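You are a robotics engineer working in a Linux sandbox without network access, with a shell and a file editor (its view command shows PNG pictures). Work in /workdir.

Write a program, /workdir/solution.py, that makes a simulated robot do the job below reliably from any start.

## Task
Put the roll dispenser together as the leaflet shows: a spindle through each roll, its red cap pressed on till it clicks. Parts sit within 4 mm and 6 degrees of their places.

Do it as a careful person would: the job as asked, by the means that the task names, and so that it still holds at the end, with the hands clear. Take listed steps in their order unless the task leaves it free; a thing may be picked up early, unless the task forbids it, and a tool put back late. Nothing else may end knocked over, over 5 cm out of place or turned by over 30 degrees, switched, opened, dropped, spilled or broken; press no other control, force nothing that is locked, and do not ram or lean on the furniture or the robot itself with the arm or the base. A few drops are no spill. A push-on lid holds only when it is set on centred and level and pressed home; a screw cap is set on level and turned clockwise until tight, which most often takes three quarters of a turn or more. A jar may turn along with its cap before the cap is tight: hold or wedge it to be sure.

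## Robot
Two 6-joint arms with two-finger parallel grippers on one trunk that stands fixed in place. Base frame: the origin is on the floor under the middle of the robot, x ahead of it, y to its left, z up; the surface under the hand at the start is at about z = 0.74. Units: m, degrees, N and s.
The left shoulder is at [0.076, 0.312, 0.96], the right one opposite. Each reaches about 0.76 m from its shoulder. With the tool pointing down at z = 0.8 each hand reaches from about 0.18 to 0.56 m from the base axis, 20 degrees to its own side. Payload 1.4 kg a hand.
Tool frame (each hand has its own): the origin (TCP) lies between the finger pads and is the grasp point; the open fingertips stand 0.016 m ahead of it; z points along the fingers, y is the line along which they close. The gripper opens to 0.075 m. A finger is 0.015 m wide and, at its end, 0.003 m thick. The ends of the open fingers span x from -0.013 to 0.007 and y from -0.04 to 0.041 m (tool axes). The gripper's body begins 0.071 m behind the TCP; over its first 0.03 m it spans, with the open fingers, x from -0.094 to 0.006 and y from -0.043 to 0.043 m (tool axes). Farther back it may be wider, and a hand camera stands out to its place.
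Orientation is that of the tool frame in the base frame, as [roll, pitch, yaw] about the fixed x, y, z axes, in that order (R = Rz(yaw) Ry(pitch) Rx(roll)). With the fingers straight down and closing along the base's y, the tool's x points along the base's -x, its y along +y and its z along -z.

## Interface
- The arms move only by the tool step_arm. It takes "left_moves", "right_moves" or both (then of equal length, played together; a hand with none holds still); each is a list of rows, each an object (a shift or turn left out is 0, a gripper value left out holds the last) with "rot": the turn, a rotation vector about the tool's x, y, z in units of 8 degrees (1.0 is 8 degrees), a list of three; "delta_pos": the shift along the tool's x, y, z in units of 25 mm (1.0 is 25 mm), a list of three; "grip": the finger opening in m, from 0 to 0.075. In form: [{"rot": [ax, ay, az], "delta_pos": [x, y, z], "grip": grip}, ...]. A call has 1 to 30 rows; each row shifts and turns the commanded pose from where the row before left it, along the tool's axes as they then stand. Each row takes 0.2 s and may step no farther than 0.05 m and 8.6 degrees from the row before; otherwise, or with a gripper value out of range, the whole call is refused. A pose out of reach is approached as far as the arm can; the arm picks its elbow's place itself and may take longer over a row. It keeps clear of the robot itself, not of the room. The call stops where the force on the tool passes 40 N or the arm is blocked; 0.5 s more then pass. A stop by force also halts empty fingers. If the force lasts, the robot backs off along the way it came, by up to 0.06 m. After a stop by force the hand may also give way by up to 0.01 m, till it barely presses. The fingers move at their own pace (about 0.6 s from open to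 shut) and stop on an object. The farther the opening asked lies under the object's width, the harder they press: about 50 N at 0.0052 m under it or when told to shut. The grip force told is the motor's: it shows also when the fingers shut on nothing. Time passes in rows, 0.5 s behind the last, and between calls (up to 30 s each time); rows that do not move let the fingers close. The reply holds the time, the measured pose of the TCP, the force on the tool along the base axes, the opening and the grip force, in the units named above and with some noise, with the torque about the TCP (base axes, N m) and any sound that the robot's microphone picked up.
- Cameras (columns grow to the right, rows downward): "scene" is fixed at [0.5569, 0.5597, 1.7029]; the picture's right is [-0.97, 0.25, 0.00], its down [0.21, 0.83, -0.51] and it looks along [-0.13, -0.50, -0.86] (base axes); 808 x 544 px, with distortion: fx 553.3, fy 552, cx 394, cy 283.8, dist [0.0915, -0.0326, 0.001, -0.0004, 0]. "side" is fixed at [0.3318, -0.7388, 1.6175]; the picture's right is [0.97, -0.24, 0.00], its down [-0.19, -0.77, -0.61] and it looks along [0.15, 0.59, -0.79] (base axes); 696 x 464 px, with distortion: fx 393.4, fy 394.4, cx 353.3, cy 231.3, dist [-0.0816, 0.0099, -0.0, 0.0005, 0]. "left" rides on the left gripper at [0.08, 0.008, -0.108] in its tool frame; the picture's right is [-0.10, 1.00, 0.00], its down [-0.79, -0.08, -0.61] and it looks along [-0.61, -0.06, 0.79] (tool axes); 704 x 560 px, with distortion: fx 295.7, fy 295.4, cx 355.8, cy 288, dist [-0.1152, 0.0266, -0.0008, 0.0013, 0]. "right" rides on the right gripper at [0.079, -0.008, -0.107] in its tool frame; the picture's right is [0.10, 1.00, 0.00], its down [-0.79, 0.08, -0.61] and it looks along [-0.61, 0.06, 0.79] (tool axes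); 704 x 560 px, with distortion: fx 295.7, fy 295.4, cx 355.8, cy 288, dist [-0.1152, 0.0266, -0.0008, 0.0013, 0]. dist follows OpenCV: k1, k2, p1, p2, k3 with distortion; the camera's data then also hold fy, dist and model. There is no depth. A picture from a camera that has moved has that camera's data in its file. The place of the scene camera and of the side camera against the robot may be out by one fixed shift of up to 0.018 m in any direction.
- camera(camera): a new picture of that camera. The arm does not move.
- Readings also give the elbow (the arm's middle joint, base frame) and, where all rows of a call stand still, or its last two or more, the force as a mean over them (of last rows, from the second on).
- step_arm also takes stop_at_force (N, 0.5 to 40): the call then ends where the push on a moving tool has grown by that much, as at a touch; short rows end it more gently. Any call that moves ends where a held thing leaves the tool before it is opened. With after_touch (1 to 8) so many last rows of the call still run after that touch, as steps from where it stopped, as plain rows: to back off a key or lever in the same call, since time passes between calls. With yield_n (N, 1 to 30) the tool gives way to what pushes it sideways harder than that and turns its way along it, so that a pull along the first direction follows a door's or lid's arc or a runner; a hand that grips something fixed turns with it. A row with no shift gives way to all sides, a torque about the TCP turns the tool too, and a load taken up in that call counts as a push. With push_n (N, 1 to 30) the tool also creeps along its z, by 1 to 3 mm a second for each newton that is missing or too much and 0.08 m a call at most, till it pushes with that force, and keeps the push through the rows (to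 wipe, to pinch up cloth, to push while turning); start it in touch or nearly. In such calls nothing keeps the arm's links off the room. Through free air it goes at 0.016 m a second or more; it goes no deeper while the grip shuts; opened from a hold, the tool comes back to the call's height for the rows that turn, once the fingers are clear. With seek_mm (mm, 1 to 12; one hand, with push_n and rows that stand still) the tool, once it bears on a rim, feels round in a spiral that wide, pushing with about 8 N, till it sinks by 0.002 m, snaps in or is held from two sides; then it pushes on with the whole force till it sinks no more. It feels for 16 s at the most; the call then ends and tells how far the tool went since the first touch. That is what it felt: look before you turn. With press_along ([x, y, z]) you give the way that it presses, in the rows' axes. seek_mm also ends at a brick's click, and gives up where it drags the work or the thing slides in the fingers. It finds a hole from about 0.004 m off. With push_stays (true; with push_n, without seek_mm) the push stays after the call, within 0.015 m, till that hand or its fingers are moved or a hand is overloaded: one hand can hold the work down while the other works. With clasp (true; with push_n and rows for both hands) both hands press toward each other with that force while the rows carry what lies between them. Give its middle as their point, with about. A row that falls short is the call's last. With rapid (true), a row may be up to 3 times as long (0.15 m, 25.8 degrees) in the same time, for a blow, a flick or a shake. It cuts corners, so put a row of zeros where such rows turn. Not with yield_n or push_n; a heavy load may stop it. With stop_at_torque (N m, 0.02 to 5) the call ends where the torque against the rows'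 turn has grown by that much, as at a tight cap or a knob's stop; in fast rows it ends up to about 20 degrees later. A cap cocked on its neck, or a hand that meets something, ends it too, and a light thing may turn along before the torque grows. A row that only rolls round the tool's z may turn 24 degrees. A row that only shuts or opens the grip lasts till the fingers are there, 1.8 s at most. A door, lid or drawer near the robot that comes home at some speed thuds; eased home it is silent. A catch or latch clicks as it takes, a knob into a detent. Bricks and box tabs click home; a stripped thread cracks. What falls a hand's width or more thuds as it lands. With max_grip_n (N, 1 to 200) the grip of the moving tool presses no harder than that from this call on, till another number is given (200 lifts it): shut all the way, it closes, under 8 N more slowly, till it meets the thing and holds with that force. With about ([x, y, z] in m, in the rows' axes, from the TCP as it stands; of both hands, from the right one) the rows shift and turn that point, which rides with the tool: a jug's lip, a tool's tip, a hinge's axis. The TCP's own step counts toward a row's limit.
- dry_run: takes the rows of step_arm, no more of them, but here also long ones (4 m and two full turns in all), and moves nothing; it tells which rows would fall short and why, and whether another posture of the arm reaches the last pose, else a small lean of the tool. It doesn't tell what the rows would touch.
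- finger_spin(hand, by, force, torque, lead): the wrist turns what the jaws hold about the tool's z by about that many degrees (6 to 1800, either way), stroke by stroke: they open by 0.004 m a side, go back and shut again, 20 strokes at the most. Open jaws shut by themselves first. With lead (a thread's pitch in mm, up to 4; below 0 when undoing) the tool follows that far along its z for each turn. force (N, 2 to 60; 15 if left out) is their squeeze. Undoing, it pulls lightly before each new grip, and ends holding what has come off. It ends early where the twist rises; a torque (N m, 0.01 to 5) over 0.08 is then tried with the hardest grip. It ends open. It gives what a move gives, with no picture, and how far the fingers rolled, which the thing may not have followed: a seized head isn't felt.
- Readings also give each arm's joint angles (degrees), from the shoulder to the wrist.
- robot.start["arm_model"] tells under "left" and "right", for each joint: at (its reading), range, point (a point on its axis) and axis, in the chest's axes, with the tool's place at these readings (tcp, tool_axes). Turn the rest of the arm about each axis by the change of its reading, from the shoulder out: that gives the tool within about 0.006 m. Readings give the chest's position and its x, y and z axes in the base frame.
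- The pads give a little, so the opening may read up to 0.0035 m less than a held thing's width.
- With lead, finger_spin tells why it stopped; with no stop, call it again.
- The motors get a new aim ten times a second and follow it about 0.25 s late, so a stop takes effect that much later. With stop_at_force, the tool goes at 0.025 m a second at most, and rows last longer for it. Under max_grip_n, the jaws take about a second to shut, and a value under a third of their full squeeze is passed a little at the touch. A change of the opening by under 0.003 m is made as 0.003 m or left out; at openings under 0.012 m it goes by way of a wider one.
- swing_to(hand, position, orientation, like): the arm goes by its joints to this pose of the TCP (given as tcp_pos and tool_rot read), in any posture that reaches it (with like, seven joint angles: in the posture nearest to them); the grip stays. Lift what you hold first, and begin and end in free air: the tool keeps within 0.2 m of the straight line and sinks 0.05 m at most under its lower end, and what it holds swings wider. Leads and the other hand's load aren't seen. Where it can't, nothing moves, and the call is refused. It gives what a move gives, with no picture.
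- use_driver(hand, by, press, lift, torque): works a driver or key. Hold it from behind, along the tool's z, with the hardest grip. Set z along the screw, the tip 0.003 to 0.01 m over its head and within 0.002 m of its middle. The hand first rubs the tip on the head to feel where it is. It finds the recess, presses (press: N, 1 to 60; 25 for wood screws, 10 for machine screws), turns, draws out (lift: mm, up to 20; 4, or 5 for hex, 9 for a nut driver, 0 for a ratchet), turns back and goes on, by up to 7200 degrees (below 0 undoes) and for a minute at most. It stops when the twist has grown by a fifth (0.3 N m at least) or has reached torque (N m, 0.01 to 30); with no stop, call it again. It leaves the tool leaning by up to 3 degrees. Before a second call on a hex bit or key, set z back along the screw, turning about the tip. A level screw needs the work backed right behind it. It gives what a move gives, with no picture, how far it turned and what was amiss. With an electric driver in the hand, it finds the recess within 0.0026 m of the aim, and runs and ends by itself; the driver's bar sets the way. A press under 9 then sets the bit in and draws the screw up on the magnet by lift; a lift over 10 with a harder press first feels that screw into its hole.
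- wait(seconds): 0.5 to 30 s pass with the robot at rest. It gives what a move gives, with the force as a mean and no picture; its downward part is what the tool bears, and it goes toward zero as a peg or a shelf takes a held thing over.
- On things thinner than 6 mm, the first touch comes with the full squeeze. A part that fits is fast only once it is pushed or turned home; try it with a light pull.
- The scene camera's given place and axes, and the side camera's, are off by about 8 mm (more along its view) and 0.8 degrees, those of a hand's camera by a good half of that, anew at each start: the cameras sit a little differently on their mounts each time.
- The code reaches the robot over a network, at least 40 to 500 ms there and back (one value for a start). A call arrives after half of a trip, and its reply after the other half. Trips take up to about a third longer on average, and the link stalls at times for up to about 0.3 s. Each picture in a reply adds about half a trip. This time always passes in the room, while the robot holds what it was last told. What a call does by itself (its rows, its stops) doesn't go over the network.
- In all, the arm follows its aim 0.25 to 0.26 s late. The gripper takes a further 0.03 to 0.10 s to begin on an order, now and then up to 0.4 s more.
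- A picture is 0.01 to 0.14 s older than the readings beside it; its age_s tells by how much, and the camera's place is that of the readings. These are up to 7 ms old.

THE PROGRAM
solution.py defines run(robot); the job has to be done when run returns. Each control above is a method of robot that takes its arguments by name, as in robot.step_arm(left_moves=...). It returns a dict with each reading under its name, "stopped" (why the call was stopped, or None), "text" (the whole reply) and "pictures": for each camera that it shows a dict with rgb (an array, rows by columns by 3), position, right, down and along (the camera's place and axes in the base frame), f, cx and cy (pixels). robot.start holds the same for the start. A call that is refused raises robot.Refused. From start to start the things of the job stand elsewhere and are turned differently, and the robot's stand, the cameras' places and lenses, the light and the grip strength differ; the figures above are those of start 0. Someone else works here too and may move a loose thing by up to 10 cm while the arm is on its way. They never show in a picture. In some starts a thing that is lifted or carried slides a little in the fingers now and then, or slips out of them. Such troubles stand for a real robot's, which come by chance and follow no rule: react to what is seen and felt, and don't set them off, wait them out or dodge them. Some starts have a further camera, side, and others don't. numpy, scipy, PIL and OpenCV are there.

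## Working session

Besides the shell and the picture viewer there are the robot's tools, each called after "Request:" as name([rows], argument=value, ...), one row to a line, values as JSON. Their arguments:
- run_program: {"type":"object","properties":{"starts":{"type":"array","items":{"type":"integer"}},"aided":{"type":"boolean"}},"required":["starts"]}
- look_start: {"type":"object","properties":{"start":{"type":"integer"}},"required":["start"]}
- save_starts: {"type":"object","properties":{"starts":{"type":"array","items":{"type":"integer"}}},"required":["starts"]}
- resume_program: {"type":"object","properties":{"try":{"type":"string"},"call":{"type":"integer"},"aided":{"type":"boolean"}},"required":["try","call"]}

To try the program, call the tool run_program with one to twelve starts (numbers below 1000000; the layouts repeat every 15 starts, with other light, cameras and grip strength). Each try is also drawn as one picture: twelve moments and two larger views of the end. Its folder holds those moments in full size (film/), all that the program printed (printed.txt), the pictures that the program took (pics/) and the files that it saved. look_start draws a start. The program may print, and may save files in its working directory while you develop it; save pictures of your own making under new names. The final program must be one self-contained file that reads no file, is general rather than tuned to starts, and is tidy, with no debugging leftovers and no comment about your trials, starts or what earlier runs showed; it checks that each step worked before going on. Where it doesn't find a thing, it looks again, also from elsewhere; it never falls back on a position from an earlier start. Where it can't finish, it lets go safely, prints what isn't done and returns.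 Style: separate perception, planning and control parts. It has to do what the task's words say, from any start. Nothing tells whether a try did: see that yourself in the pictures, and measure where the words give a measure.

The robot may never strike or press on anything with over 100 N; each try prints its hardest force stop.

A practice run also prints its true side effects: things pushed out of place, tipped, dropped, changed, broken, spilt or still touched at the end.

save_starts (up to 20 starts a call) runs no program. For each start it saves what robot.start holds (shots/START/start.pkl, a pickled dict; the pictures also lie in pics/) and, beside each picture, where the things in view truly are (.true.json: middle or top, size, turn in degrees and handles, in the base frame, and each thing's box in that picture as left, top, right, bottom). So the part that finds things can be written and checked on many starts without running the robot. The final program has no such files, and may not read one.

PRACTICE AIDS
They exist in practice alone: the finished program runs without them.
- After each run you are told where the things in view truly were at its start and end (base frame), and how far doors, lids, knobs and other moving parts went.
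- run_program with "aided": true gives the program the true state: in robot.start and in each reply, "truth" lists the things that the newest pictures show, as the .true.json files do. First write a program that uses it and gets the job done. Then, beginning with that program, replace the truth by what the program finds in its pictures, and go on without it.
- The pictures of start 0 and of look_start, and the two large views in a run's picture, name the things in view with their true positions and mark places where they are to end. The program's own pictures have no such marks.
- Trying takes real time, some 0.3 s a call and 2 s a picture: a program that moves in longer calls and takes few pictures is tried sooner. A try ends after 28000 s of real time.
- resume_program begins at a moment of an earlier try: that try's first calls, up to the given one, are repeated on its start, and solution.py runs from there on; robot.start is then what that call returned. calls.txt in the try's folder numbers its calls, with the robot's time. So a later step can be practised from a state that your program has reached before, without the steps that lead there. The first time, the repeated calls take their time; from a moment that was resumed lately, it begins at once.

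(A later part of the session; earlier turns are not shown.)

Request:
run_program(starts=[77,80,81,85,87,89], aided=true)

```text
start 77: the program ran to its end; ended at 674 s after 409 calls; force stops 0; side effects: none; picture: runs/020_start77/film.png
truly, at the start (base frame, m): dispenser frame middle [0.553, -0.029, 0.769], turned -92.0 degrees; baking paper refill middle [0.525, 0.208, 0.762], turned -81.0 degrees; cling film refill middle [0.623, 0.236, 0.762], turned -83.0 degrees; food bag refill middle [0.371, 0.251, 0.762], turned -165.0 degrees; spindle middle [0.435, -0.303, 0.761], turned -9.0 degrees; spindle middle [0.494, -0.312, 0.761], turned -9.0 degrees; spindle middle [0.554, -0.322, 0.761], turned -9.0 degrees; guide bar middle [0.625, -0.56, 0.751], turned -145.0 degrees; end cap middle [0.426, 0.34, 0.754], turned -4.0 degrees; end cap middle [0.352, 0.467, 0.754], turned 13.0 degrees; end cap middle [0.479, 0.381, 0.754], turned -37.0 degrees; spindle rest middle [0.496, -0.301, 0.752], turned -99.0 degrees; red label screen middle [0.457, 0.775, 0.746], turned -85.0 degrees
truly, at the end (base frame, m): dispenser frame middle [0.352, 0.042, 0.769], turned -83.0 degrees; baking paper refill middle [0.309, 0.036, 0.776], turned 97.0 degrees; cling film refill middle [0.368, 0.045, 0.776], turned 98.0 degrees; food bag refill middle [0.428, 0.052, 0.776], turned 97.0 degrees; spindle middle [0.368, 0.04, 0.776], turned 7.0 degrees; spindle middle [0.309, 0.032, 0.776], turned 7.0 degrees; spindle middle [0.428, 0.047, 0.776], turned 7.0 degrees; guide bar middle [0.263, 0.032, 0.765], turned -83.0 degrees; end cap middle [0.352, 0.17, 0.776], turned 7.0 degrees; end cap middle [0.293, 0.162, 0.776], turned 7.0 degrees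; end cap middle [0.412, 0.177, 0.776], turned 7.0 degrees; spindle rest middle [0.496, -0.3, 0.752], turned -99.0 degrees; foil sample middle [0.298, -0.799, 0.751], turned -2.0 degrees
truly, parts that move: sample box inner wall turns from 90 (shut) to 0 (open) degrees: -0 at the start, -0 to -0 on the way, -0 at the end; sample box left front ear turns from 90 (shut) to 0 (open) degrees: -0 at the start, -0 to -0 on the way, -0 at the end
The dispenser is put together.

start 80: the program ran to its end; ended at 1635 s after 971 calls; force stops 13, the hardest at 48 N; side effects: none; picture: runs/020_start80/film.png
truly, at the start (base frame, m): dispenser frame middle [0.359, -0.227, 0.769], turned 93.0 degrees; baking paper refill middle [0.553, -0.114, 0.762], turned -92.0 degrees; cling film refill middle [0.62, -0.061, 0.762], turned -91.0 degrees; food bag refill middle [0.466, 0.202, 0.762], turned -178.0 degrees; spindle middle [0.351, -0.517, 0.761], turned -24.0 degrees; spindle middle [0.406, -0.541, 0.761], turned -24.0 degrees; spindle middle [0.461, -0.566, 0.761], turned -24.0 degrees; guide bar middle [0.542, -0.806, 0.751], turned 177.0 degrees; end cap middle [0.345, 0.057, 0.754], turned -23.0 degrees; end cap middle [0.445, 0.137, 0.754], turned 17.0 degrees; end cap middle [0.571, 0.088, 0.754], turned -6.0 degrees; red label screen middle [0.457, 0.475, 0.746], turned -85.0 degrees; yellow label screen middle [0.542, 0.497, 0.746], turned -93.0 degrees; spindle rest middle [0.41, -0.531, 0.752], turned -114.0 degrees
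truly, at the end (base frame, m): dispenser frame middle [0.319, -0.151, 0.769], turned -106.0 degrees; baking paper refill middle [0.276, -0.139, 0.776], turned 74.0 degrees; cling film refill middle [0.335, -0.156, 0.776], turned 74.0 degrees; food bag refill middle [0.393, -0.172, 0.776], turned 74.0 degrees; spindle middle [0.39, -0.178, 0.776], turned -16.0 degrees; spindle middle [0.333, -0.161, 0.776], turned -16.0 degrees; spindle middle [0.273, -0.15, 0.776], turned -16.0 degrees; guide bar middle [0.542, -0.806, 0.751], turned 177.0 degrees; end cap middle [0.426, -0.052, 0.776], turned -16.0 degrees; end cap middle [0.369, -0.035, 0.776], turned -16.0 degrees; end cap middle [0.422, 0.182, 0.752], turned 69.0 degrees; spindle rest middle [0.41, -0.531, 0.752], turned -114.0 degrees; red label screen middle [0.457, 0.475, 0.746], turned -85.0 degrees; yellow label screen middle [0.542, 0.497, 0.746], turned -93.0 degrees
Setback Trouble('the cap does not click on') call 376
Setback Trouble('the cap does not click on') call 523
Setback Trouble('the cap does not click on') call 656
Setback Trouble('the right hand has no clear way') call 693
Setback Trouble('the cap does not click on') call 783
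Setback Trouble('the cap does not click on') call 876
Setback Trouble('the cap does not click on') call 956
Not done: fitting cap 3, fitting the guide bar, bringing the spindle 3 to its place

start 81: the program ran to its end; ended at 686 s after 423 calls; force stops 1, the hardest at 43 N; side effects: none; picture: runs/020_start81/film.png
truly, at the start (base frame, m): dispenser frame middle [0.53, 0.171, 0.769], turned -94.0 degrees; baking paper refill middle [0.519, 0.413, 0.762], turned -86.0 degrees; cling film refill middle [0.676, 0.454, 0.762], turned -53.0 degrees; food bag refill middle [0.32, 0.315, 0.762], turned 86.0 degrees; spindle middle [0.401, -0.125, 0.761], turned 8.0 degrees; spindle middle [0.461, -0.117, 0.761], turned 8.0 degrees; spindle middle [0.52, -0.109, 0.761], turned 8.0 degrees; guide bar middle [0.643, -0.167, 0.751], turned -91.0 degrees; end cap middle [0.321, 0.555, 0.754], turned -22.0 degrees; end cap middle [0.321, 0.619, 0.754], turned 15.0 degrees; end cap middle [0.5, 0.619, 0.754], turned 30.0 degrees; foil sample middle [0.298, -0.599, 0.751], turned -2.0 degrees; paper sample middle [0.473, -0.604, 0.751], turned 3.0 degrees; spindle rest middle [0.459, -0.106, 0.752], turned -82.0 degrees; sample box inner wall middle [0.388, -0.719, 0.741], turned to -0.0 degrees (shut 90.0, open 0.0); sample box wall top middle [0.388, -0.75, 0.741], turned to -0.0 degrees (shut 90.0, open 0.0)
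truly, at the end (base frame, m): dispenser frame middle [0.334, 0.237, 0.769], turned -73.0 degrees; baking paper refill middle [0.291, 0.226, 0.776], turned -73.0 degrees; cling film refill middle [0.349, 0.243, 0.776], turned 107.0 degrees; food bag refill middle [0.407, 0.26, 0.776], turned -73.0 degrees; spindle middle [0.292, 0.22, 0.776], turned 17.0 degrees; spindle middle [0.351, 0.238, 0.776], turned 17.0 degrees; spindle middle [0.408, 0.256, 0.776], turned 17.0 degrees; guide bar middle [0.248, 0.211, 0.765], turned -73.0 degrees; end cap middle [0.312, 0.364, 0.776], turned 17.0 degrees; end cap middle [0.369, 0.381, 0.776], turned 17.0 degrees; end cap middle [0.253, 0.345, 0.776], turned 17.0 degrees; foil sample middle [0.298, -0.599, 0.751], turned -2.0 degrees; paper sample middle [0.473, -0.604, 0.751], turned 3.0 degrees; sample box inner wall middle [0.388, -0.719, 0.741], turned to -0.0 degrees (shut 90.0, open 0.0); sample box wall top middle [0.388, -0.75, 0.741], turned to -0.0 degrees (shut 90.0, open 0.0); sample box right front ear middle [0.251, -0.782, 0.741], turned to -0.0 degrees (shut 90.0, open 0.0)
truly, parts that move: sample box inner wall turns from 90 (shut) to 0 (open) degrees: -0 at the start, -0 to -0 on the way, -0 at the end; sample box wall top turns from 90 (shut) to 0 (open) degrees: -0 at the start, -0 to -0 on the way, -0 at the end; sample box right front ear turns from 90 (shut) to 0 (open) degrees: -0 at the start, -0 to -0 on the way, -0 at the end
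The dispenser is put together.

start 85: the program ran to its end; ended at 805 s after 496 calls; force stops 1, the hardest at 41 N; side effects: none; picture: runs/020_start85/film.png
truly, at the start (base frame, m): dispenser frame middle [0.453, 0.291, 0.769], turned -1.0 degrees; baking paper refill middle [0.514, 0.548, 0.762], turned -84.0 degrees; cling film refill middle [0.685, 0.565, 0.762], turned 178.0 degrees; food bag refill middle [0.371, 0.569, 0.762], turned 38.0 degrees; spindle middle [0.331, 0.006, 0.761], turned -15.0 degrees; spindle middle [0.389, -0.01, 0.761], turned -15.0 degrees; spindle middle [0.447, -0.025, 0.761], turned -15.0 degrees; guide bar middle [0.616, -0.249, 0.751], turned -17.0 degrees; end cap middle [0.331, 0.69, 0.754], turned 30.0 degrees; end cap middle [0.521, 0.765, 0.754], turned -18.0 degrees; end cap middle [0.597, 0.634, 0.754], turned -19.0 degrees; spindle rest middle [0.391, 0.001, 0.752], turned -105.0 degrees
truly, at the end (base frame, m): dispenser frame middle [0.352, 0.341, 0.769], turned -91.0 degrees; baking paper refill middle [0.309, 0.343, 0.776], turned -91.0 degrees; cling film refill middle [0.368, 0.341, 0.776], turned 89.0 degrees; food bag refill middle [0.429, 0.341, 0.776], turned -92.0 degrees; spindle middle [0.309, 0.338, 0.776], turned -1.0 degrees; spindle middle [0.368, 0.337, 0.776], turned -1.0 degrees; spindle middle [0.428, 0.336, 0.777], turned 177.0 degrees; guide bar middle [0.264, 0.344, 0.765], turned 89.0 degrees; end cap middle [0.431, 0.467, 0.776], turned 1.0 degrees; end cap middle [0.312, 0.469, 0.776], turned 177.0 degrees; end cap middle [0.371, 0.468, 0.776], turned -1.0 degrees; foil sample middle [0.298, -0.499, 0.751], turned -2.0 degrees; paper sample middle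 [0.473, -0.504, 0.751], turned 3.0 degrees; sample box inner wall middle [0.388, -0.619, 0.741], turned to -0.0 degrees (shut 90.0, open 0.0); sample box right front ear middle [0.251, -0.682, 0.741], turned to -0.0 degrees (shut 90.0, open 0.0); sample box wall top middle [0.388, -0.65, 0.741], turned to -0.0 degrees (shut 90.0, open 0.0)
truly, parts that move: sample box inner wall turns from 90 (shut) to 0 (open) degrees: -0 at the start, -0 to -0 on the way, -0 at the end; sample box right front ear turns from 90 (shut) to 0 (open) degrees: -0 at the start, -0 to -0 on the way, -0 at the end; sample box wall top turns from 90 (shut) to 0 (open) degrees: -0 at the start, -0 to -0 on the way, -0 at the end; sample box front wall turns from 90 (shut) to 0 (open) degrees: -0 at the start, -0 to -0 on the way, -0 at the end; sample box left front ear turns from 90 (shut) to 0 (open) degrees: -0 at the start, -0 to -0 on the way, -0 at the end
Setback Trouble('the brown roll is nowhere to be seen') call 132
Setback Trouble('the left hand has no clear way') call 149
The dispenser is put together.

start 87: the program ran to its end; ended at 689 s after 375 calls; force stops 0; side effects: none; picture: runs/020_start87/film.png
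truly, at the start (base frame, m): dispenser frame middle [0.576, 0.028, 0.769], turned -95.0 degrees; baking paper refill middle [0.384, 0.378, 0.762], turned 0.0 degrees; cling film refill middle [0.682, 0.309, 0.762], turned 104.0 degrees; food bag refill middle [0.378, 0.253, 0.762], turned -143.0 degrees; spindle middle [0.447, -0.279, 0.761], turned 17.0 degrees; spindle middle [0.504, -0.261, 0.761], turned 17.0 degrees; spindle middle [0.562, -0.243, 0.761], turned 17.0 degrees; guide bar middle [0.5, -0.525, 0.751], turned 24.0 degrees; end cap middle [0.404, 0.445, 0.754], turned -14.0 degrees; end cap middle [0.564, 0.512, 0.754], turned 15.0 degrees; end cap middle [0.528, 0.459, 0.754], turned 32.0 degrees; spindle rest middle [0.501, -0.251, 0.752], turned -73.0 degrees
truly, at the end (base frame, m): dispenser frame middle [0.407, 0.065, 0.769], turned -72.0 degrees; baking paper refill middle [0.366, 0.051, 0.776], turned -72.0 degrees; cling film refill middle [0.421, 0.071, 0.776], turned -72.0 degrees; food bag refill middle [0.479, 0.088, 0.776], turned 108.0 degrees; spindle middle [0.367, 0.047, 0.776], turned 18.0 degrees; spindle middle [0.424, 0.066, 0.776], turned 18.0 degrees; spindle middle [0.48, 0.084, 0.776], turned 18.0 degrees; guide bar middle [0.322, 0.038, 0.765], turned 108.0 degrees; end cap middle [0.383, 0.19, 0.776], turned 18.0 degrees; end cap middle [0.327, 0.172, 0.776], turned 18.0 degrees; end cap middle [0.44, 0.209, 0.776], turned 18.0 degrees; spindle rest middle [0.5, -0.251, 0.752], turned -73.0 degrees; foil sample middle [0.348, -0.749, 0.751], turned -2.0 degrees
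truly, parts that move: sample box inner wall turns from 90 (shut) to 0 (open) degrees: -0 at the start, -0 to -0 on the way, -0 at the end; sample box wall top turns from 90 (shut) to 0 (open) degrees: -0 at the start, -0 to -0 on the way, -0 at the end
Setback Trouble('the bar is nowhere to be seen') call 29
The dispenser is put together.

start 89: the program ran to its end; ended at 785 s after 458 calls; force stops 4, the hardest at 46 N; side effects: none; picture: runs/020_start89/film.png
truly, at the start (base frame, m): dispenser frame middle [0.553, -0.21, 0.769], turned -97.0 degrees; baking paper refill middle [0.493, 0.047, 0.762], turned -107.0 degrees; cling film refill middle [0.694, 0.127, 0.762], turned -113.0 degrees; food bag refill middle [0.34, -0.191, 0.762], turned -67.0 degrees; spindle middle [0.41, -0.535, 0.761], turned 30.0 degrees; spindle middle [0.462, -0.504, 0.761], turned 30.0 degrees; spindle middle [0.514, -0.474, 0.761], turned 30.0 degrees; guide bar middle [0.525, -0.737, 0.751], turned 20.0 degrees; end cap middle [0.427, 0.182, 0.754], turned 27.0 degrees; end cap middle [0.484, 0.297, 0.754], turned 29.0 degrees; end cap middle [0.397, 0.096, 0.754], turned -15.0 degrees; red label screen middle [0.457, 0.575, 0.746], turned -85.0 degrees; spindle rest middle [0.456, -0.495, 0.752], turned -60.0 degrees; yellow label screen middle [0.542, 0.597, 0.746], turned -93.0 degrees
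truly, at the end (base frame, m): dispenser frame middle [0.332, -0.155, 0.769], turned -70.0 degrees; baking paper refill middle [0.291, -0.169, 0.776], turned 110.0 degrees; cling film refill middle [0.348, -0.15, 0.776], turned 109.0 degrees; food bag refill middle [0.404, -0.13, 0.776], turned 109.0 degrees; spindle middle [0.293, -0.174, 0.776], turned 20.0 degrees; spindle middle [0.349, -0.154, 0.776], turned 19.0 degrees; spindle middle [0.406, -0.134, 0.776], turned -160.0 degrees; guide bar middle [0.249, -0.186, 0.765], turned 110.0 degrees; end cap middle [0.362, -0.01, 0.776], turned 20.0 degrees; end cap middle [0.305, -0.03, 0.776], turned 20.0 degrees; end cap middle [0.249, -0.05, 0.776], turned 20.0 degrees; spindle rest middle [0.455, -0.492, 0.752], turned -59.0 degrees; red label screen middle [0.457, 0.575, 0.746], turned -85.0 degrees; yellow label screen middle [0.542, 0.597, 0.746], turned -93.0 degrees
truly, parts that move: sample box inner wall turns from 90 (shut) to 0 (open) degrees: -0 at the start, -0 to -0 on the way, -0 at the end; sample box wall top turns from 90 (shut) to 0 (open) degrees: -0 at the start, -0 to -0 on the way, -0 at the end
Setback Trouble('a move was stopped in row 4 (right hand): the force on the tool passed its limit at 42 N (the readings are from after the stop); the commanded pose is now the measured one') call 420
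The dispenser is put together.
```

```bash
cd /workdir; ls; ls runs | tail -20; wc -l src/*.py; grep -n "====\|TROUBLE\|END" runs/020_start80/trace.txt
```

```text
a.txt
a2.txt
b.txt
b2.txt
build.py
c1.txt
c2.txt
crop.py
dev.py
e1.py
e2.py
e3.py
e4.py
e5.py
ed.py
ends_012_start32.pkl
ends_012_start33.pkl
f0.txt
f1.txt
fake.py
fall.sh
fallen
finger.pkl
fit4b.pkl
fj1.txt
lg.py
mont.py
mount2.pkl
o0.txt
o1.txt
old
pics
recA.txt
recB.txt
res_012_start32.pkl
res_012_start33.pkl
rl.py
runs
seq.pkl
shots
solution.py
sp.pkl
src
start0
t1.py
t10.py
t11.py
t12.py
t13.py
t14.py
t15.py
t16.py
t17.py
t18.py
t19.py
t2.py
t20.py
t21.py
t22.py
t23.py
t24.py
t25.py
t26.py
t27.py
t28.py
t29.py
t3.py
t30.py
t31.py
t32.py
t33.py
t34.py
t35.py
t36.py
t37.py
t38.py
t39.py
t4.py
t40.py
t41.py
t42.py
t43.py
t44.py
t45.py
t46.py
t47.py
t48.py
t49.py
t5.py
t50.py
t51.py
t52.py
t53.py
t54.py
t55.py
t6.py
t7.py
t8.py
t9.py
top.py
tops.pkl
tr.py
v
zoom.py
016_start52
016_start54
016_start58
017_start31
018_start61
018_start64
018_start67
018_start68
018_start69
018_start73
019_start72
019_start75
019_start78
019_start86
020_start77
020_start80
020_start81
020_start85
020_start87
020_start89
   135 src/a_geom.py
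    81 src/b_kin.py
   287 src/c_shape.py
   226 src/d_belief.py
   210 src/e_view.py
   474 src/f_eyes.py
   256 src/g_plan.py
   330 src/h_work.py
   168 src/i_arms.py
   272 src/j_hands.py
   467 src/k_job.py
     2 src/l_run.py
   104 src/x_dev.py
    11 src/y_drop.py
  3023 total
17:==== place_frame() after call 16 t47
18:==== place_frame() after call 16 t47
35:==== seat_roll(0,) after call 33 t109
55:==== seat_roll(1,) after call 52 t152
75:==== seat_roll(2,) after call 71 t190
92:==== adjust('brown roll', 2) after call 87 t222
103:==== fit_spindle() after call 97 t236
139:==== fit_spindle() after call 132 t297
171:==== fit_spindle() after call 163 t346
209:==== fit_cap() after call 200 t404
244:==== fit_cap() after call 229 t447
280:==== fit_cap() after call 258 t495
450:TROUBLE Trouble('the cap does not click on') ['attempt', 'method', 'fit_cap']
464:==== adjust('green roll', 0) after call 389 t692
475:==== adjust('white roll', 1) after call 399 t710
486:==== fit_cap() after call 409 t725
644:TROUBLE Trouble('the cap does not click on') ['attempt', 'method', 'fit_cap']
658:==== fit_cap() after call 536 t916
829:TROUBLE Trouble('the cap does not click on') ['attempt', 'method', 'fit_cap']
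843:==== adjust('green roll', 0) after call 669 t1112
854:==== adjust('brown roll', 2) after call 679 t1132
865:==== adjust('spindle 3', 2) after call 689 t1147
870:TROUBLE Trouble('the right hand has no clear way') ['attempt', 'method', 'adjust', 'take', 'approach', 'find', 'look_for_moved', 'look_over', 'look_at', 'go']
876:==== adjust('spindle 3', 2) after call 698 t1167
893:==== fit_cap() after call 714 t1191
963:TROUBLE Trouble('the cap does not click on') ['attempt', 'method', 'fit_cap']
977:==== adjust('spindle 3', 2) after call 796 t1332
992:==== fit_cap() after call 810 t1354
1059:TROUBLE Trouble('the cap does not click on') ['attempt', 'method', 'fit_cap']
1073:==== fit_cap() after call 889 t1496
1141:TROUBLE Trouble('the cap does not click on') ['attempt', 'method', 'fit_cap']
1157:END 971 leaflet:(725,-393,740/-76) frame:7,-1,1/-1 rest:5,-3,1/0 green:7,-2,1/0 white:7,-2,1/-1 brown:7,-1,0/-1 bar:4,-6,-1/-1 s1:6,-2,-1/0 s2:5,-1,1/0 s3:8,2,3/-1 c1:12,-2,2/83 c2:8,-2,-1/0 c3:9,-3,-1/-1
```

```bash
cd /workdir; cat src/k_job.py
```

```text
# ======================================================================================
# The job
# ======================================================================================
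MOST_STEPS, MOST_FAILURES = 70, 6
# How far a part may lie off its place: at first, and in the end. The part of the frame's weight that a hand bears.
WELL_PLACED, JUST_PLACED, FRAME_SHARE = 2.5 * MM, 3.2 * MM, 7.5
PRESSES, HARD_PRESSES = (4, 8, 12, 16, 19, 22, 25, 28), (32, 36, 40)
SPINDLE_ENDS = ((-SPINDLE_HALF, 0, 0), (KNOB_FACE, 0, 0))
BAR_HOLES = ((-0.09, 0, 0), (0.09, 0, 0))
# The bar is a little higher than it is wide, which the jaws' opening shows.
BAR_ON_ITS_SIDE = 0.0204
Step = namedtuple('Step', 'title work')


class Job(Handler):
    """Does the leaflet's steps in their order, always the first one that isn't done."""

    def __init__(self, robot):
        super().__init__(robot)
        self.site, self.adjusted = None, dict.fromkeys(ROLLS + SPINDLES, 0)

    def open_steps(self):
        belief = self.belief
        lost = [name for name in ('frame', *belief.fallen) if not belief.knows(name)]
        steps = [Step(f'finding the {name}', functools.partial(self.find, name)) for name in lost]
        if not self.frame_is_placed():
            steps.append(Step('setting up the frame', self.place_frame))
        for cradle, name in enumerate(ROLLS):
            if not belief.seated([name], cradle):
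                steps.append(Step(f'laying in the {name}', functools.partial(self.seat_roll, cradle)))
            steps += self.adjustments(cradle, WELL_PLACED, most_tries=3)
        for names, work in ((SPINDLES, self.fit_spindle), (CAPS, self.fit_cap)):
            steps += [Step(f'fitting {name}', work) for name in names[3 - len(self.open_cradles(names)):]]
        if belief.parent.get('bar') != 'frame':
            steps.append(Step('fitting the guide bar', self.fit_bar))
        return steps + [step for cradle in range(3) for step in self.adjustments(cradle, JUST_PLACED)]

    def off_place(self, cradle, limit):
        """The roll or the spindle of a cradle, where it lies farther than this from its place along the axis."""
        belief = self.belief
        roll, spindle = belief.seated([ROLLS[cradle]], cradle), belief.seated(SPINDLES, cradle)
        return ([roll] * bool(roll and abs(belief.local[roll][0, 3]) > limit)
                + [spindle] * bool(spindle and belief.local[spindle][0, 3] > SPINDLE_HOME + max(limit, 3 * MM)))

    def adjustments(self, cradle, limit, most_tries=np.inf):
        return [Step(f'bringing the {name} to its place', functools.partial(self.adjust, name, cradle))
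                for name in self.off_place(cradle, limit) if self.adjusted[name] < most_tries]

    def open_cradles(self, names):
        return [cradle for cradle in range(3) if not self.belief.seated(names, cradle)]

    def unfitted(self, names):
        """Those of the things that aren't in the frame yet; it looks for one if it knows of none."""
        names = [name for name in names if self.belief.parent.get(name) != 'frame']
        if not names:
            raise Trouble('a part sits in the wrong place on the frame')
        if not any(map(self.belief.knows, names)):
            self.find(names[0])
        return [name for name in names if self.belief.knows(name)]

    def run(self):
        failures, checked = Counter(), False
        self.attempt(self.begin)
        for _ in range(MOST_STEPS):
            steps = self.open_steps()
            step = steps[0] if steps else Step('the last look', self.inspect)
            if checked and not steps or failures[step.title] >= MOST_FAILURES:
                break
            worked = self.attempt(step.work)
            if not worked:
                failures[step.title] += 1
                self.clear_hands()
                self.attempt(self.take_stock)
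            checked = worked and not steps
        self.clear_hands()
        left = dict.fromkeys(step.title for step in self.open_steps())
        print('Not done: ' + ', '.join(left) if left else 'The dispenser is put together.')

    @staticmethod
    def attempt(work, *arguments):
        """Returns whether the work went through; no fault may end the program with the hands in the work."""
        try:
            work(*arguments)
            return True
        except Exception as trouble:
            print(f'Setback: {trouble}')
            return False

    def begin(self):
        for camera in (*self.fixed_cameras, *HANDS):
            picture = self.robot.start['pictures'][camera]
            self.eyes.see(camera, picture, self.arms.reading(camera) if camera in HANDS else None)
        self.look_from_afar()
        self.survey()
        self.look_from_afar()
        self.need('frame', 'rest', *ROLLS, 'bar', *CAPS)

    def inspect(self):
        self.look_over(self.belief.pose('frame')[:3, 3])
        self.look_from_afar()

    def take_stock(self):
        """After a setback; whatever has fallen then needs a near look."""
        for camera in self.fixed_cameras:
            self.look(camera)
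        for name in self.belief.fallen:
            self.belief.forget(name)

    def clear_hands(self):
        """Lays down what the hands hold and takes them out of the way, as far as that works."""
        for action, hand in itertools.product((self.empty_hand, self.park), HANDS):
            self.attempt(action, hand)

    def empty_hand(self, hand):
        belief, name = self.belief, self.belief.load(hand)
        self.arms.exert({hand: NO_PUSH})
        if name and name != 'frame' and belief.knows('frame'):
            try:
                return self.lay_down(hand, spot_station(belief, name, [belief.pose('frame')]))
            except Trouble:
                name = belief.load(hand)
        if name:
            self.set_down_here(hand, name)
        if name or belief.pose(hand)[2, 3] < TABLE + 0.075:
            self.let_go(hand, float(np.clip(belief.opening[hand] + 0.012, END_RELEASE, OPEN)))
        return None

    def set_down_here(self, hand, name):
        """Lowers the load till it touches what is under it."""
        belief, start = self.belief, self.belief.pose(hand)
        drop = belief.pose(name)[2, 3] - stance(name)[2, 3]
        belief.let_fall(name)
        for depth in np.arange(0.01, drop + 0.01, 0.01):
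            self.arms.line(hand, shifted(start, EZ * -min(depth, drop)), speed=0.05)
            if self.arms.miss(hand, shifted(start, EZ * -min(depth, drop))) > 5 * MM:
                break

    def in_frame(self, name):
        return self.belief.relative(name, 'frame')[0]

    def fix_to_frame(self, name, place):
        self.belief.put(name, 'frame', place, spread((2.5, 1, 1), 0.6))

    def line_up(self, hand, place, camera, points, sag=0.0):
        """Brings the load, which may sag in the fingers by some degrees, to a place on the frame by sight."""
        belief, checked = self.belief, False
        for _ in range(4):
            self.go(hand, self.tool_at(hand, place), beside_other=camera != hand)
            load = belief.load(hand)
            belief.loosen(load, sag ** 2 * grip_play(belief.local[load], (1, 0.1, 0.5), (0.1, 1, 0.25)))
            if not self.look(camera, ['frame']) & {'frame', *belief.children('frame')} and not checked:
                self.find('frame')
                checked = True
            self.need('frame')
            if self.load_miss(hand, place, points) < 0.008:
                return self.settle_load(hand, place, 1.5 * MM, points)
        raise Trouble(f'the {belief.load(hand)} does not line up with the frame')

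    def tool_at(self, hand, place):
        return self.tool_for(hand, self.belief.pose('frame') @ place)

    def load_miss(self, hand, place, points=((0, 0, 0),)):
        """How far the worst of these points of the load is from where the place on the frame would have it."""
        return norm(apply(self.in_frame(self.belief.load(hand)), points) - apply(place, points), axis=1).max()

    def settle_load(self, hand, place, tolerance, points=((0, 0, 0),)):
        held = apply(self.belief.local[self.belief.load(hand)], points)
        self.arms.settle(hand, self.tool_at(hand, place), tolerance, held)

    def feel_for(self, hand, across, is_in):
        """Rubs a load that bears on a rim round in ever wider circles, till it is in."""
        for radius in (2.5 * MM, 4.5 * MM):
            if not is_in():
                tool, angles = self.belief.pose(hand), np.arange(13) * np.pi / 6
                circle = np.c_[np.cos(angles), np.sin(angles)] @ self.belief.pose('frame')[:3, across].T * radius
                self.arms.line(hand, *(shifted(tool, shift) for shift in circle), tool, speed=0.025)

    def route_on_frame(self, hand, station):
        return inverse(self.belief.pose('frame')) @ self.route(hand, station)

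    # ---- the frame ----
    def frame_is_placed(self):
        if self.site is None or not self.belief.knows('frame'):
            return False
        twist = twist_between(self.site, self.belief.pose('frame'))
        return bool(self.belief.children('frame')) or norm(twist[:2]) < 0.03 and abs(twist[5]) < 8 * DEG

    def place_frame(self):
        """Brings the frame nearer to its site, or shifts a thing that is in its way."""
        belief = self.belief
        if self.site is None:
            self.site = belief.pose('frame') if belief.children('frame') else choose_site(belief)
            return
        slide = plan_slide(belief, self.site)
        if slide.in_the_way:
            self.shift(slide.in_the_way[0], slide.way)
            return
        hand = self.take('frame', *FITTING['frame'], lambda: [slide_station(plan_slide(belief, self.site))])
        slide = plan_slide(belief, self.site)
        grasp = hand and belief.relative(hand, 'frame')[0]
        choice = hand and not slide.in_the_way and keep_grasp(belief, hand, grasp, [slide_station(slide)])
        if not choice:
            self.site = None
            raise Trouble('the frame cannot be slid to its site')
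        self.slide_frame(hand, slide_station(slide).places[choice.picks[0], ::-1])

    def slide_frame(self, hand, way):
        """The hand bears most of the weight, while the far edge stays on the table."""
        belief, arms = self.belief, self.arms
        belief.grasped('frame', hand)
        local = belief.local['frame']
        tools = way @ inverse(local)
        arms.exert({hand: Push(EZ * FRAME_SHARE, local[:3, 3] * (0, 0.55, 0))})
        arms.line(hand, *shifted(tools, EZ * 0.003), speed=0.06)
        arms.settle(hand, shifted(tools[-1], EZ * 0.003), 4 * MM, TOOL_POINTS)
        arms.exert({hand: NO_PUSH})
        arms.line(hand, flat_pose(0, 0, tools[-1, 2, 3] - belief.pose(hand)[2, 3], 0) @ belief.pose(hand), ease=True)
        belief.laid_down('frame')
        self.let_go(hand, HOLDS['frame'].opening)
        self.confirm(hand, 'frame')

    # ---- the rolls ----
    def seat_roll(self, cradle):
        belief, arms, name = self.belief, self.arms, ROLLS[cradle]

        def station():
            return seat_station(belief, name, on_axis(cradle, up=0.002))
        hand = self.fetch(name, lambda: [station()])
        seat, above = self.route_on_frame(hand, station())
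        self.line_up(hand, above, hand, ((-0.1, 0, 0), (0.1, 0, 0)))
        for height, speed in ((0.022, 0.06), (0.008, 0.05), (-0.002, 0.04)):
            arms.line(hand, self.tool_at(hand, shifted(seat, EZ * height)), speed=speed)
            if self.load_miss(hand, shifted(seat, EZ * height), ((-0.1, 0, 0), (0.1, 0, 0))) > 9 * MM:
                arms.line(hand, self.tool_at(hand, above))
                raise Trouble(f'the {name} does not go down into its cradle')
        self.leave(hand, name, cradle)

    def leave(self, hand, name, cradle):
        """Lets go of a roll or a spindle that lies in its cradle."""
        x = self.in_frame(name)[0, 3]
        self.fix_to_frame(name, on_axis(cradle, x if name in ROLLS else max(x, SPINDLE_STOP)))
        self.let_go(hand, ROLL_RELEASE if name in ROLLS else END_RELEASE)
        self.confirm(hand, name)

    def confirm(self, hand, name):
        """Makes sure by a look that a part stayed where it was left."""
        if name not in self.look(hand, [name]):
            self.find(name)

    def adjust(self, name, cradle):
        """Moves a roll or a spindle along its cradle."""
        belief = self.belief
        self.adjusted[name] += 1
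        hand = self.take(name, *FITTING[name], lambda: [])
        if hand:
            way = belief.pose('frame')[:3, 0] * ((0.0 if name in ROLLS else SPINDLE_STOP) - belief.local[name][0, 3])
            belief.grasped(name, hand)
            tool = shifted(belief.pose(hand), way + EZ * 0.5 * MM)
            self.arms.line(hand, tool, speed=0.02)
            self.arms.settle(hand, tool, 1 * MM if name in ROLLS else 2 * MM)
            self.leave(hand, name, cradle)
        if name in self.off_place(cradle, JUST_PLACED):
            raise Trouble(f'the {name} is not at its place yet')

    # ---- the spindles ----
    def choose_part(self, names, station):
        """The part and the cradle that go together most easily; where none do, it makes room."""
        belief = self.belief
        for _ in range(4):
            parts = self.unfitted(names)
            pairs = list(itertools.product(parts, self.open_cradles(names)))
            choices = [choose_grasp(belief, *FITTING[name], [pick_station(belief, name), station(belief, name, cradle)])
                       for name, cradle in pairs]
            if any(choices):
                return min(zip(choices, pairs), key=lambda entry: entry[0].cost if entry[0] else np.inf)[1]
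            frame = belief.pose('frame')
            movable = loose_things(belief) + belief.children('rest')
            blocking = [name for name in movable if in_lanes(belief, frame, name)]
            targets = [station(belief, parts[0], cradle) for cradle in self.open_cradles(names)]
            targets = [target for target in targets if choose_grasp(belief, *FITTING[parts[0]], [target])]
            if targets:
                self.shift(parts[0], [frame], targets[:1])
            elif blocking:
                self.shift(blocking[0], [frame])
        raise Trouble(f'the {names[0].split()[0]}s cannot be brought to the frame')

    def fit_spindle(self):
        belief = self.belief
        name, cradle = self.choose_part(SPINDLES, lane_station)
        self.fetch(name, lambda: [lane_station(belief, name, cradle)])
        for aside in (0, 15, -15, 0):
            lane, through = Lane(*self.route_on_frame('right', lane_station(belief, name, cradle))), False
            self.aim_spindle(lane, aside)
            try:
                through = self.enter(lane) and self.push_home(lane)
            finally:
                if not through and belief.load('right'):
                    self.draw_out(lane)
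            if through:
                belief.loosen(ROLLS[cradle], spread((3, 0, 0), 0))
                belief.loosen('frame', lying(2, 0.7))
                return self.leave('right', name, cradle)
        raise Trouble('the spindle does not go through its roll')

    def aim_spindle(self, lane, aside):
        """The left hand's camera finds the tip from the caps' side, then across its last view, till two views agree."""
        belief, name = self.belief, self.belief.load('right')

        def rays(azimuths, tilts):
            return downward(heading(belief.pose('frame')) + np.array(azimuths) * DEG, tilts)
        if not (self.watch_tip(lane, rays((aside - 10, aside, aside + 10), (48, 55, 62)))
                or self.watch_tip(lane, rays(range(-40, 41, 20), (40, 50, 60, 68)))):
            raise Trouble('the left hand finds no place to watch from')
        self.line_up('right', lane.raised, 'left', SPINDLE_ENDS, sag=4)
        for _ in range(3):
            tip = apply(belief.local[name], SPINDLE_ENDS[0])
            last = unit(apply(belief.pose('right'), tip) - belief.pose('camera left')[:3, 3])
            others = rays(range(-90, 91, 15), (12, 24, 36, 48))
            if self.watch_tip(lane, others[others @ last < np.cos(27 * DEG)]):
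                self.line_up('right', lane.raised, 'left', SPINDLE_ENDS)
            if norm(apply(belief.local[name], SPINDLE_ENDS[0]) - tip) < 6 * MM:
                break

    def watch_tip(self, lane, rays):
        """Returns whether the left hand found a view along one of the rays, clear of the right hand's way."""
        belief = self.belief
        points = [*apply(lane.raised, SPINDLE_ENDS), *lattice((0, WALL), CRADLES, [AXIS_HEIGHT])]
        places = lane.home, lane.before_far_slot, lane.deep, lane.midway, lane.raised
        targets, tools = apply(belief.pose('frame'), points), [self.tool_at('right', place) for place in places]
        postures = belief.joints_for('right', [*tools, backed(tools[0], HOVER), belief.pose('right')])[0]
        view = plan_view(belief, ['left'], targets, rays, (0.22, 0.26, 0.3), postures)
        if view:
            self.go(*view, OPEN, beside_other=True)
        return view is not None

    def slide(self, place, speed=0.025):
        """Moves the spindle; returns whether it got there. Where its tip bumps, the hand lags and nods."""
        try:
            self.arms.line('right', self.tool_at('right', place), speed=speed)
        except Crowded:
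            self.park('left')
            self.arms.line('right', self.tool_at('right', place), speed=speed)
        tip, knob = apply(self.in_frame(self.belief.load('right')), SPINDLE_ENDS) - apply(place, SPINDLE_ENDS)
        return knob[0] < 4.5 * MM and abs(tip[1]) < 8 * MM and tip[2] > -8 * MM

    def enter(self, lane):
        """Returns whether the tip went through the near wall and along the roll's core."""
        self.slide(lane.start, 0.05)
        self.settle_load('right', lane.start, 1.5 * MM, SPINDLE_ENDS)
        return (all(map(self.slide, (lane.in_slot, lane.sunk, lane.at_core, lane.entered)))
                and all(self.slide(place, 0.06) for place in (lane.midway, lane.deep, lane.before_far_slot)))

    def push_home(self, lane):
        """Returns whether the tip found the far slot; where it bumps, it backs off and aims a little aside."""
        for aside, up in ((0, 0), (0, 4), (3.5, 2), (-3.5, 2), (0, 8), (0, -4)):
            before, *steps = (with_tip_moved(place, np.array([0, aside, up]) * MM) for place in lane[3:0:-1])
            self.settle_load('right', before, 2 * MM, SPINDLE_ENDS)
            if all(map(self.slide, steps)):
                self.slide(shifted(lane.home, EX * (SPINDLE_STOP - SPINDLE_HOME - 0.002)))
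                return True
            self.arms.line('right', self.tool_at('right', lane.before_far_slot), speed=0.04, ease=True)
            self.look('left')
        return False

    def draw_out(self, lane):
        x = self.in_frame(self.belief.load('right'))[0, 3]
        places = [place for place in lane[:-2] if place[0, 3] > x] + [lane.start, lane.raised]
        self.arms.line('right', *(self.tool_at('right', place) for place in places), speed=0.06, ease=True)

    # ---- the caps ----
    def fit_cap(self):
        belief = self.belief
        for name in self.unfitted(CAPS):
            self.tell_mouth(name)
        name, cradle = self.choose_part(CAPS, cap_station)
        spindle = belief.seated(SPINDLES, cradle)
        self.fetch(name, lambda: [cap_station(belief, name, cradle)])
        if self.in_frame(name)[0, 3] > CAP_START:
            self.go('left', self.tool_at('left', self.route_on_frame('left', cap_station(belief, name, cradle))[-1]))
        self.hold_knob(spindle)
        clicked = self.press_cap(name, cradle, spindle)
        self.let_go('right', END_RELEASE)
        belief.loosen('frame', lying(6, 2))
        if not clicked:
            belief.mouth_votes[name] = 0.0
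            raise Trouble('the cap does not click on')
        self.confirm('left', name)

    def hold_knob(self, spindle):
        """The right hand holds the spindle against the push."""
        belief = self.belief
        ready = self.approach(spindle, lambda _: any_grasp(belief, *FITTING[spindle], [pick_station(belief, spindle)]))
        if ready is None:
            raise Trouble('the right hand cannot reach the knob')
        self.close_in(*ready, spindle)
        belief.loosen(spindle, spread((1, 0.7, 0.7), 0.3))

    def press_cap(self, name, cradle, spindle):
        """Returns whether the cap clicked on; the left hand has then let go of it."""
        belief, arms = self.belief, self.arms
        home, start, above = self.route_on_frame('left', cap_station(belief, name, cradle))
        self.go('left', self.tool_at('left', above), beside_other=True)
        for aside, up in ((0, 0), (0, 0), (0, 3), (0, -3), (3, 0), (-3, 0)):
            arms.line('left', self.tool_at('left', start), speed=0.05, ease=True)
            self.look('left')
            x = self.in_frame(spindle)[0, 3]
            tip = on_axis(cradle, x - SPINDLE_HALF)[:3, 3] + np.array([0, aside, up]) * MM
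            near, on = (pose(tip + EX * way, home[:3, :3]) for way in (-CAP_HALF - 0.006, -0.001))
            arms.line('left', self.tool_at('left', near), speed=0.03)
            self.settle_load('left', near, 0.8 * MM)
            if self.push_on(name, on):
                self.fix_to_frame(name, on_axis(cradle, x + CAP_HOME - SPINDLE_HOME))
                self.let_go('left', END_RELEASE)
                return True
        arms.line('left', self.tool_at('left', start), self.tool_at('left', above), speed=0.05, ease=True)
        return False

    def push_on(self, name, place):
        """Slides the cap onto the tip and presses ever harder; returns whether it clicked."""
        belief, arms = self.belief, self.arms
        clicks, knob, axis = arms.clicks, belief.pose('right')[:3, 3], belief.pose('frame')[:3, 0]

        def shortfall():
            return place[0, 3] - self.in_frame(name)[0, 3] + (belief.pose('right')[:3, 3] - knob) @ axis

        def pushes(force):
            return {'left': Push(axis * force, belief.local[name][:3, 3]), 'right': Push(-axis * force, np.zeros(3))}
        arms.line('left', self.tool_at('left', place), speed=0.02)
        self.feel_for('left', [1, 2], lambda: shortfall() < 4.5 * MM)
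        if shortfall() > 6.5 * MM:
            return False
        hardest = max((force for force in HARD_PRESSES if arms.have_room(pushes(force))), default=HARD_PRESSES[0])
        for force in [force for force in PRESSES if arms.can_keep(pushes(force))] + [hardest]:
            if arms.clicks > clicks or arms.exert(pushes(force), sharply=force == hardest):
                break
        arms.exert(dict.fromkeys(HANDS, NO_PUSH))
        return arms.clicks > clicks

    # ---- the guide bar ----
    def fit_bar(self):
        belief, arms = self.belief, self.arms
        hand = self.fetch('bar', lambda: [seat_station(belief, 'bar', BAR_SEAT)])
        if belief.opening[hand] > BAR_ON_ITS_SIDE:
            self.lay_down(hand, tipping_station(belief, 'bar'))
            raise Trouble('the guide bar lay on its side')
        seat, above = self.route_on_frame(hand, seat_station(belief, 'bar', BAR_SEAT))
        self.line_up(hand, above, hand, BAR_HOLES)

        def height():
            return apply(self.in_frame('bar'), BAR_HOLES)[:, 2].max() - seat[2, 3]
        for x, y in ((0, 0), (0, 0), (3, 0), (-3, 0), (0, 3), (0, -3)):
            near, over, on = (shifted(seat, np.array([x, y, z]) * MM) for z in (26, 21, 5))
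            arms.line(hand, self.tool_at(hand, near), speed=0.05, ease=True)
            self.look(hand)
            arms.line(hand, self.tool_at(hand, over), speed=0.03)
            self.settle_load(hand, over, 0.8 * MM, BAR_HOLES)
            arms.line(hand, self.tool_at(hand, on), speed=0.025)
            self.feel_for(hand, [0, 1], lambda: height() < 10.5 * MM)
            if height() < 10.5 * MM:
                arms.line(hand, shifted(belief.pose(hand), EZ * -(height() + 0.002)), speed=0.025)
                self.look(hand)
                if height() < 7 * MM:
                    self.fix_to_frame('bar', BAR_SEAT)
                    self.let_go(hand, BAR_RELEASE)
                    return self.confirm(hand, 'bar')
        arms.line(hand, self.tool_at(hand, above), ease=True)
        raise Trouble('the guide bar does not go onto its pegs')
```

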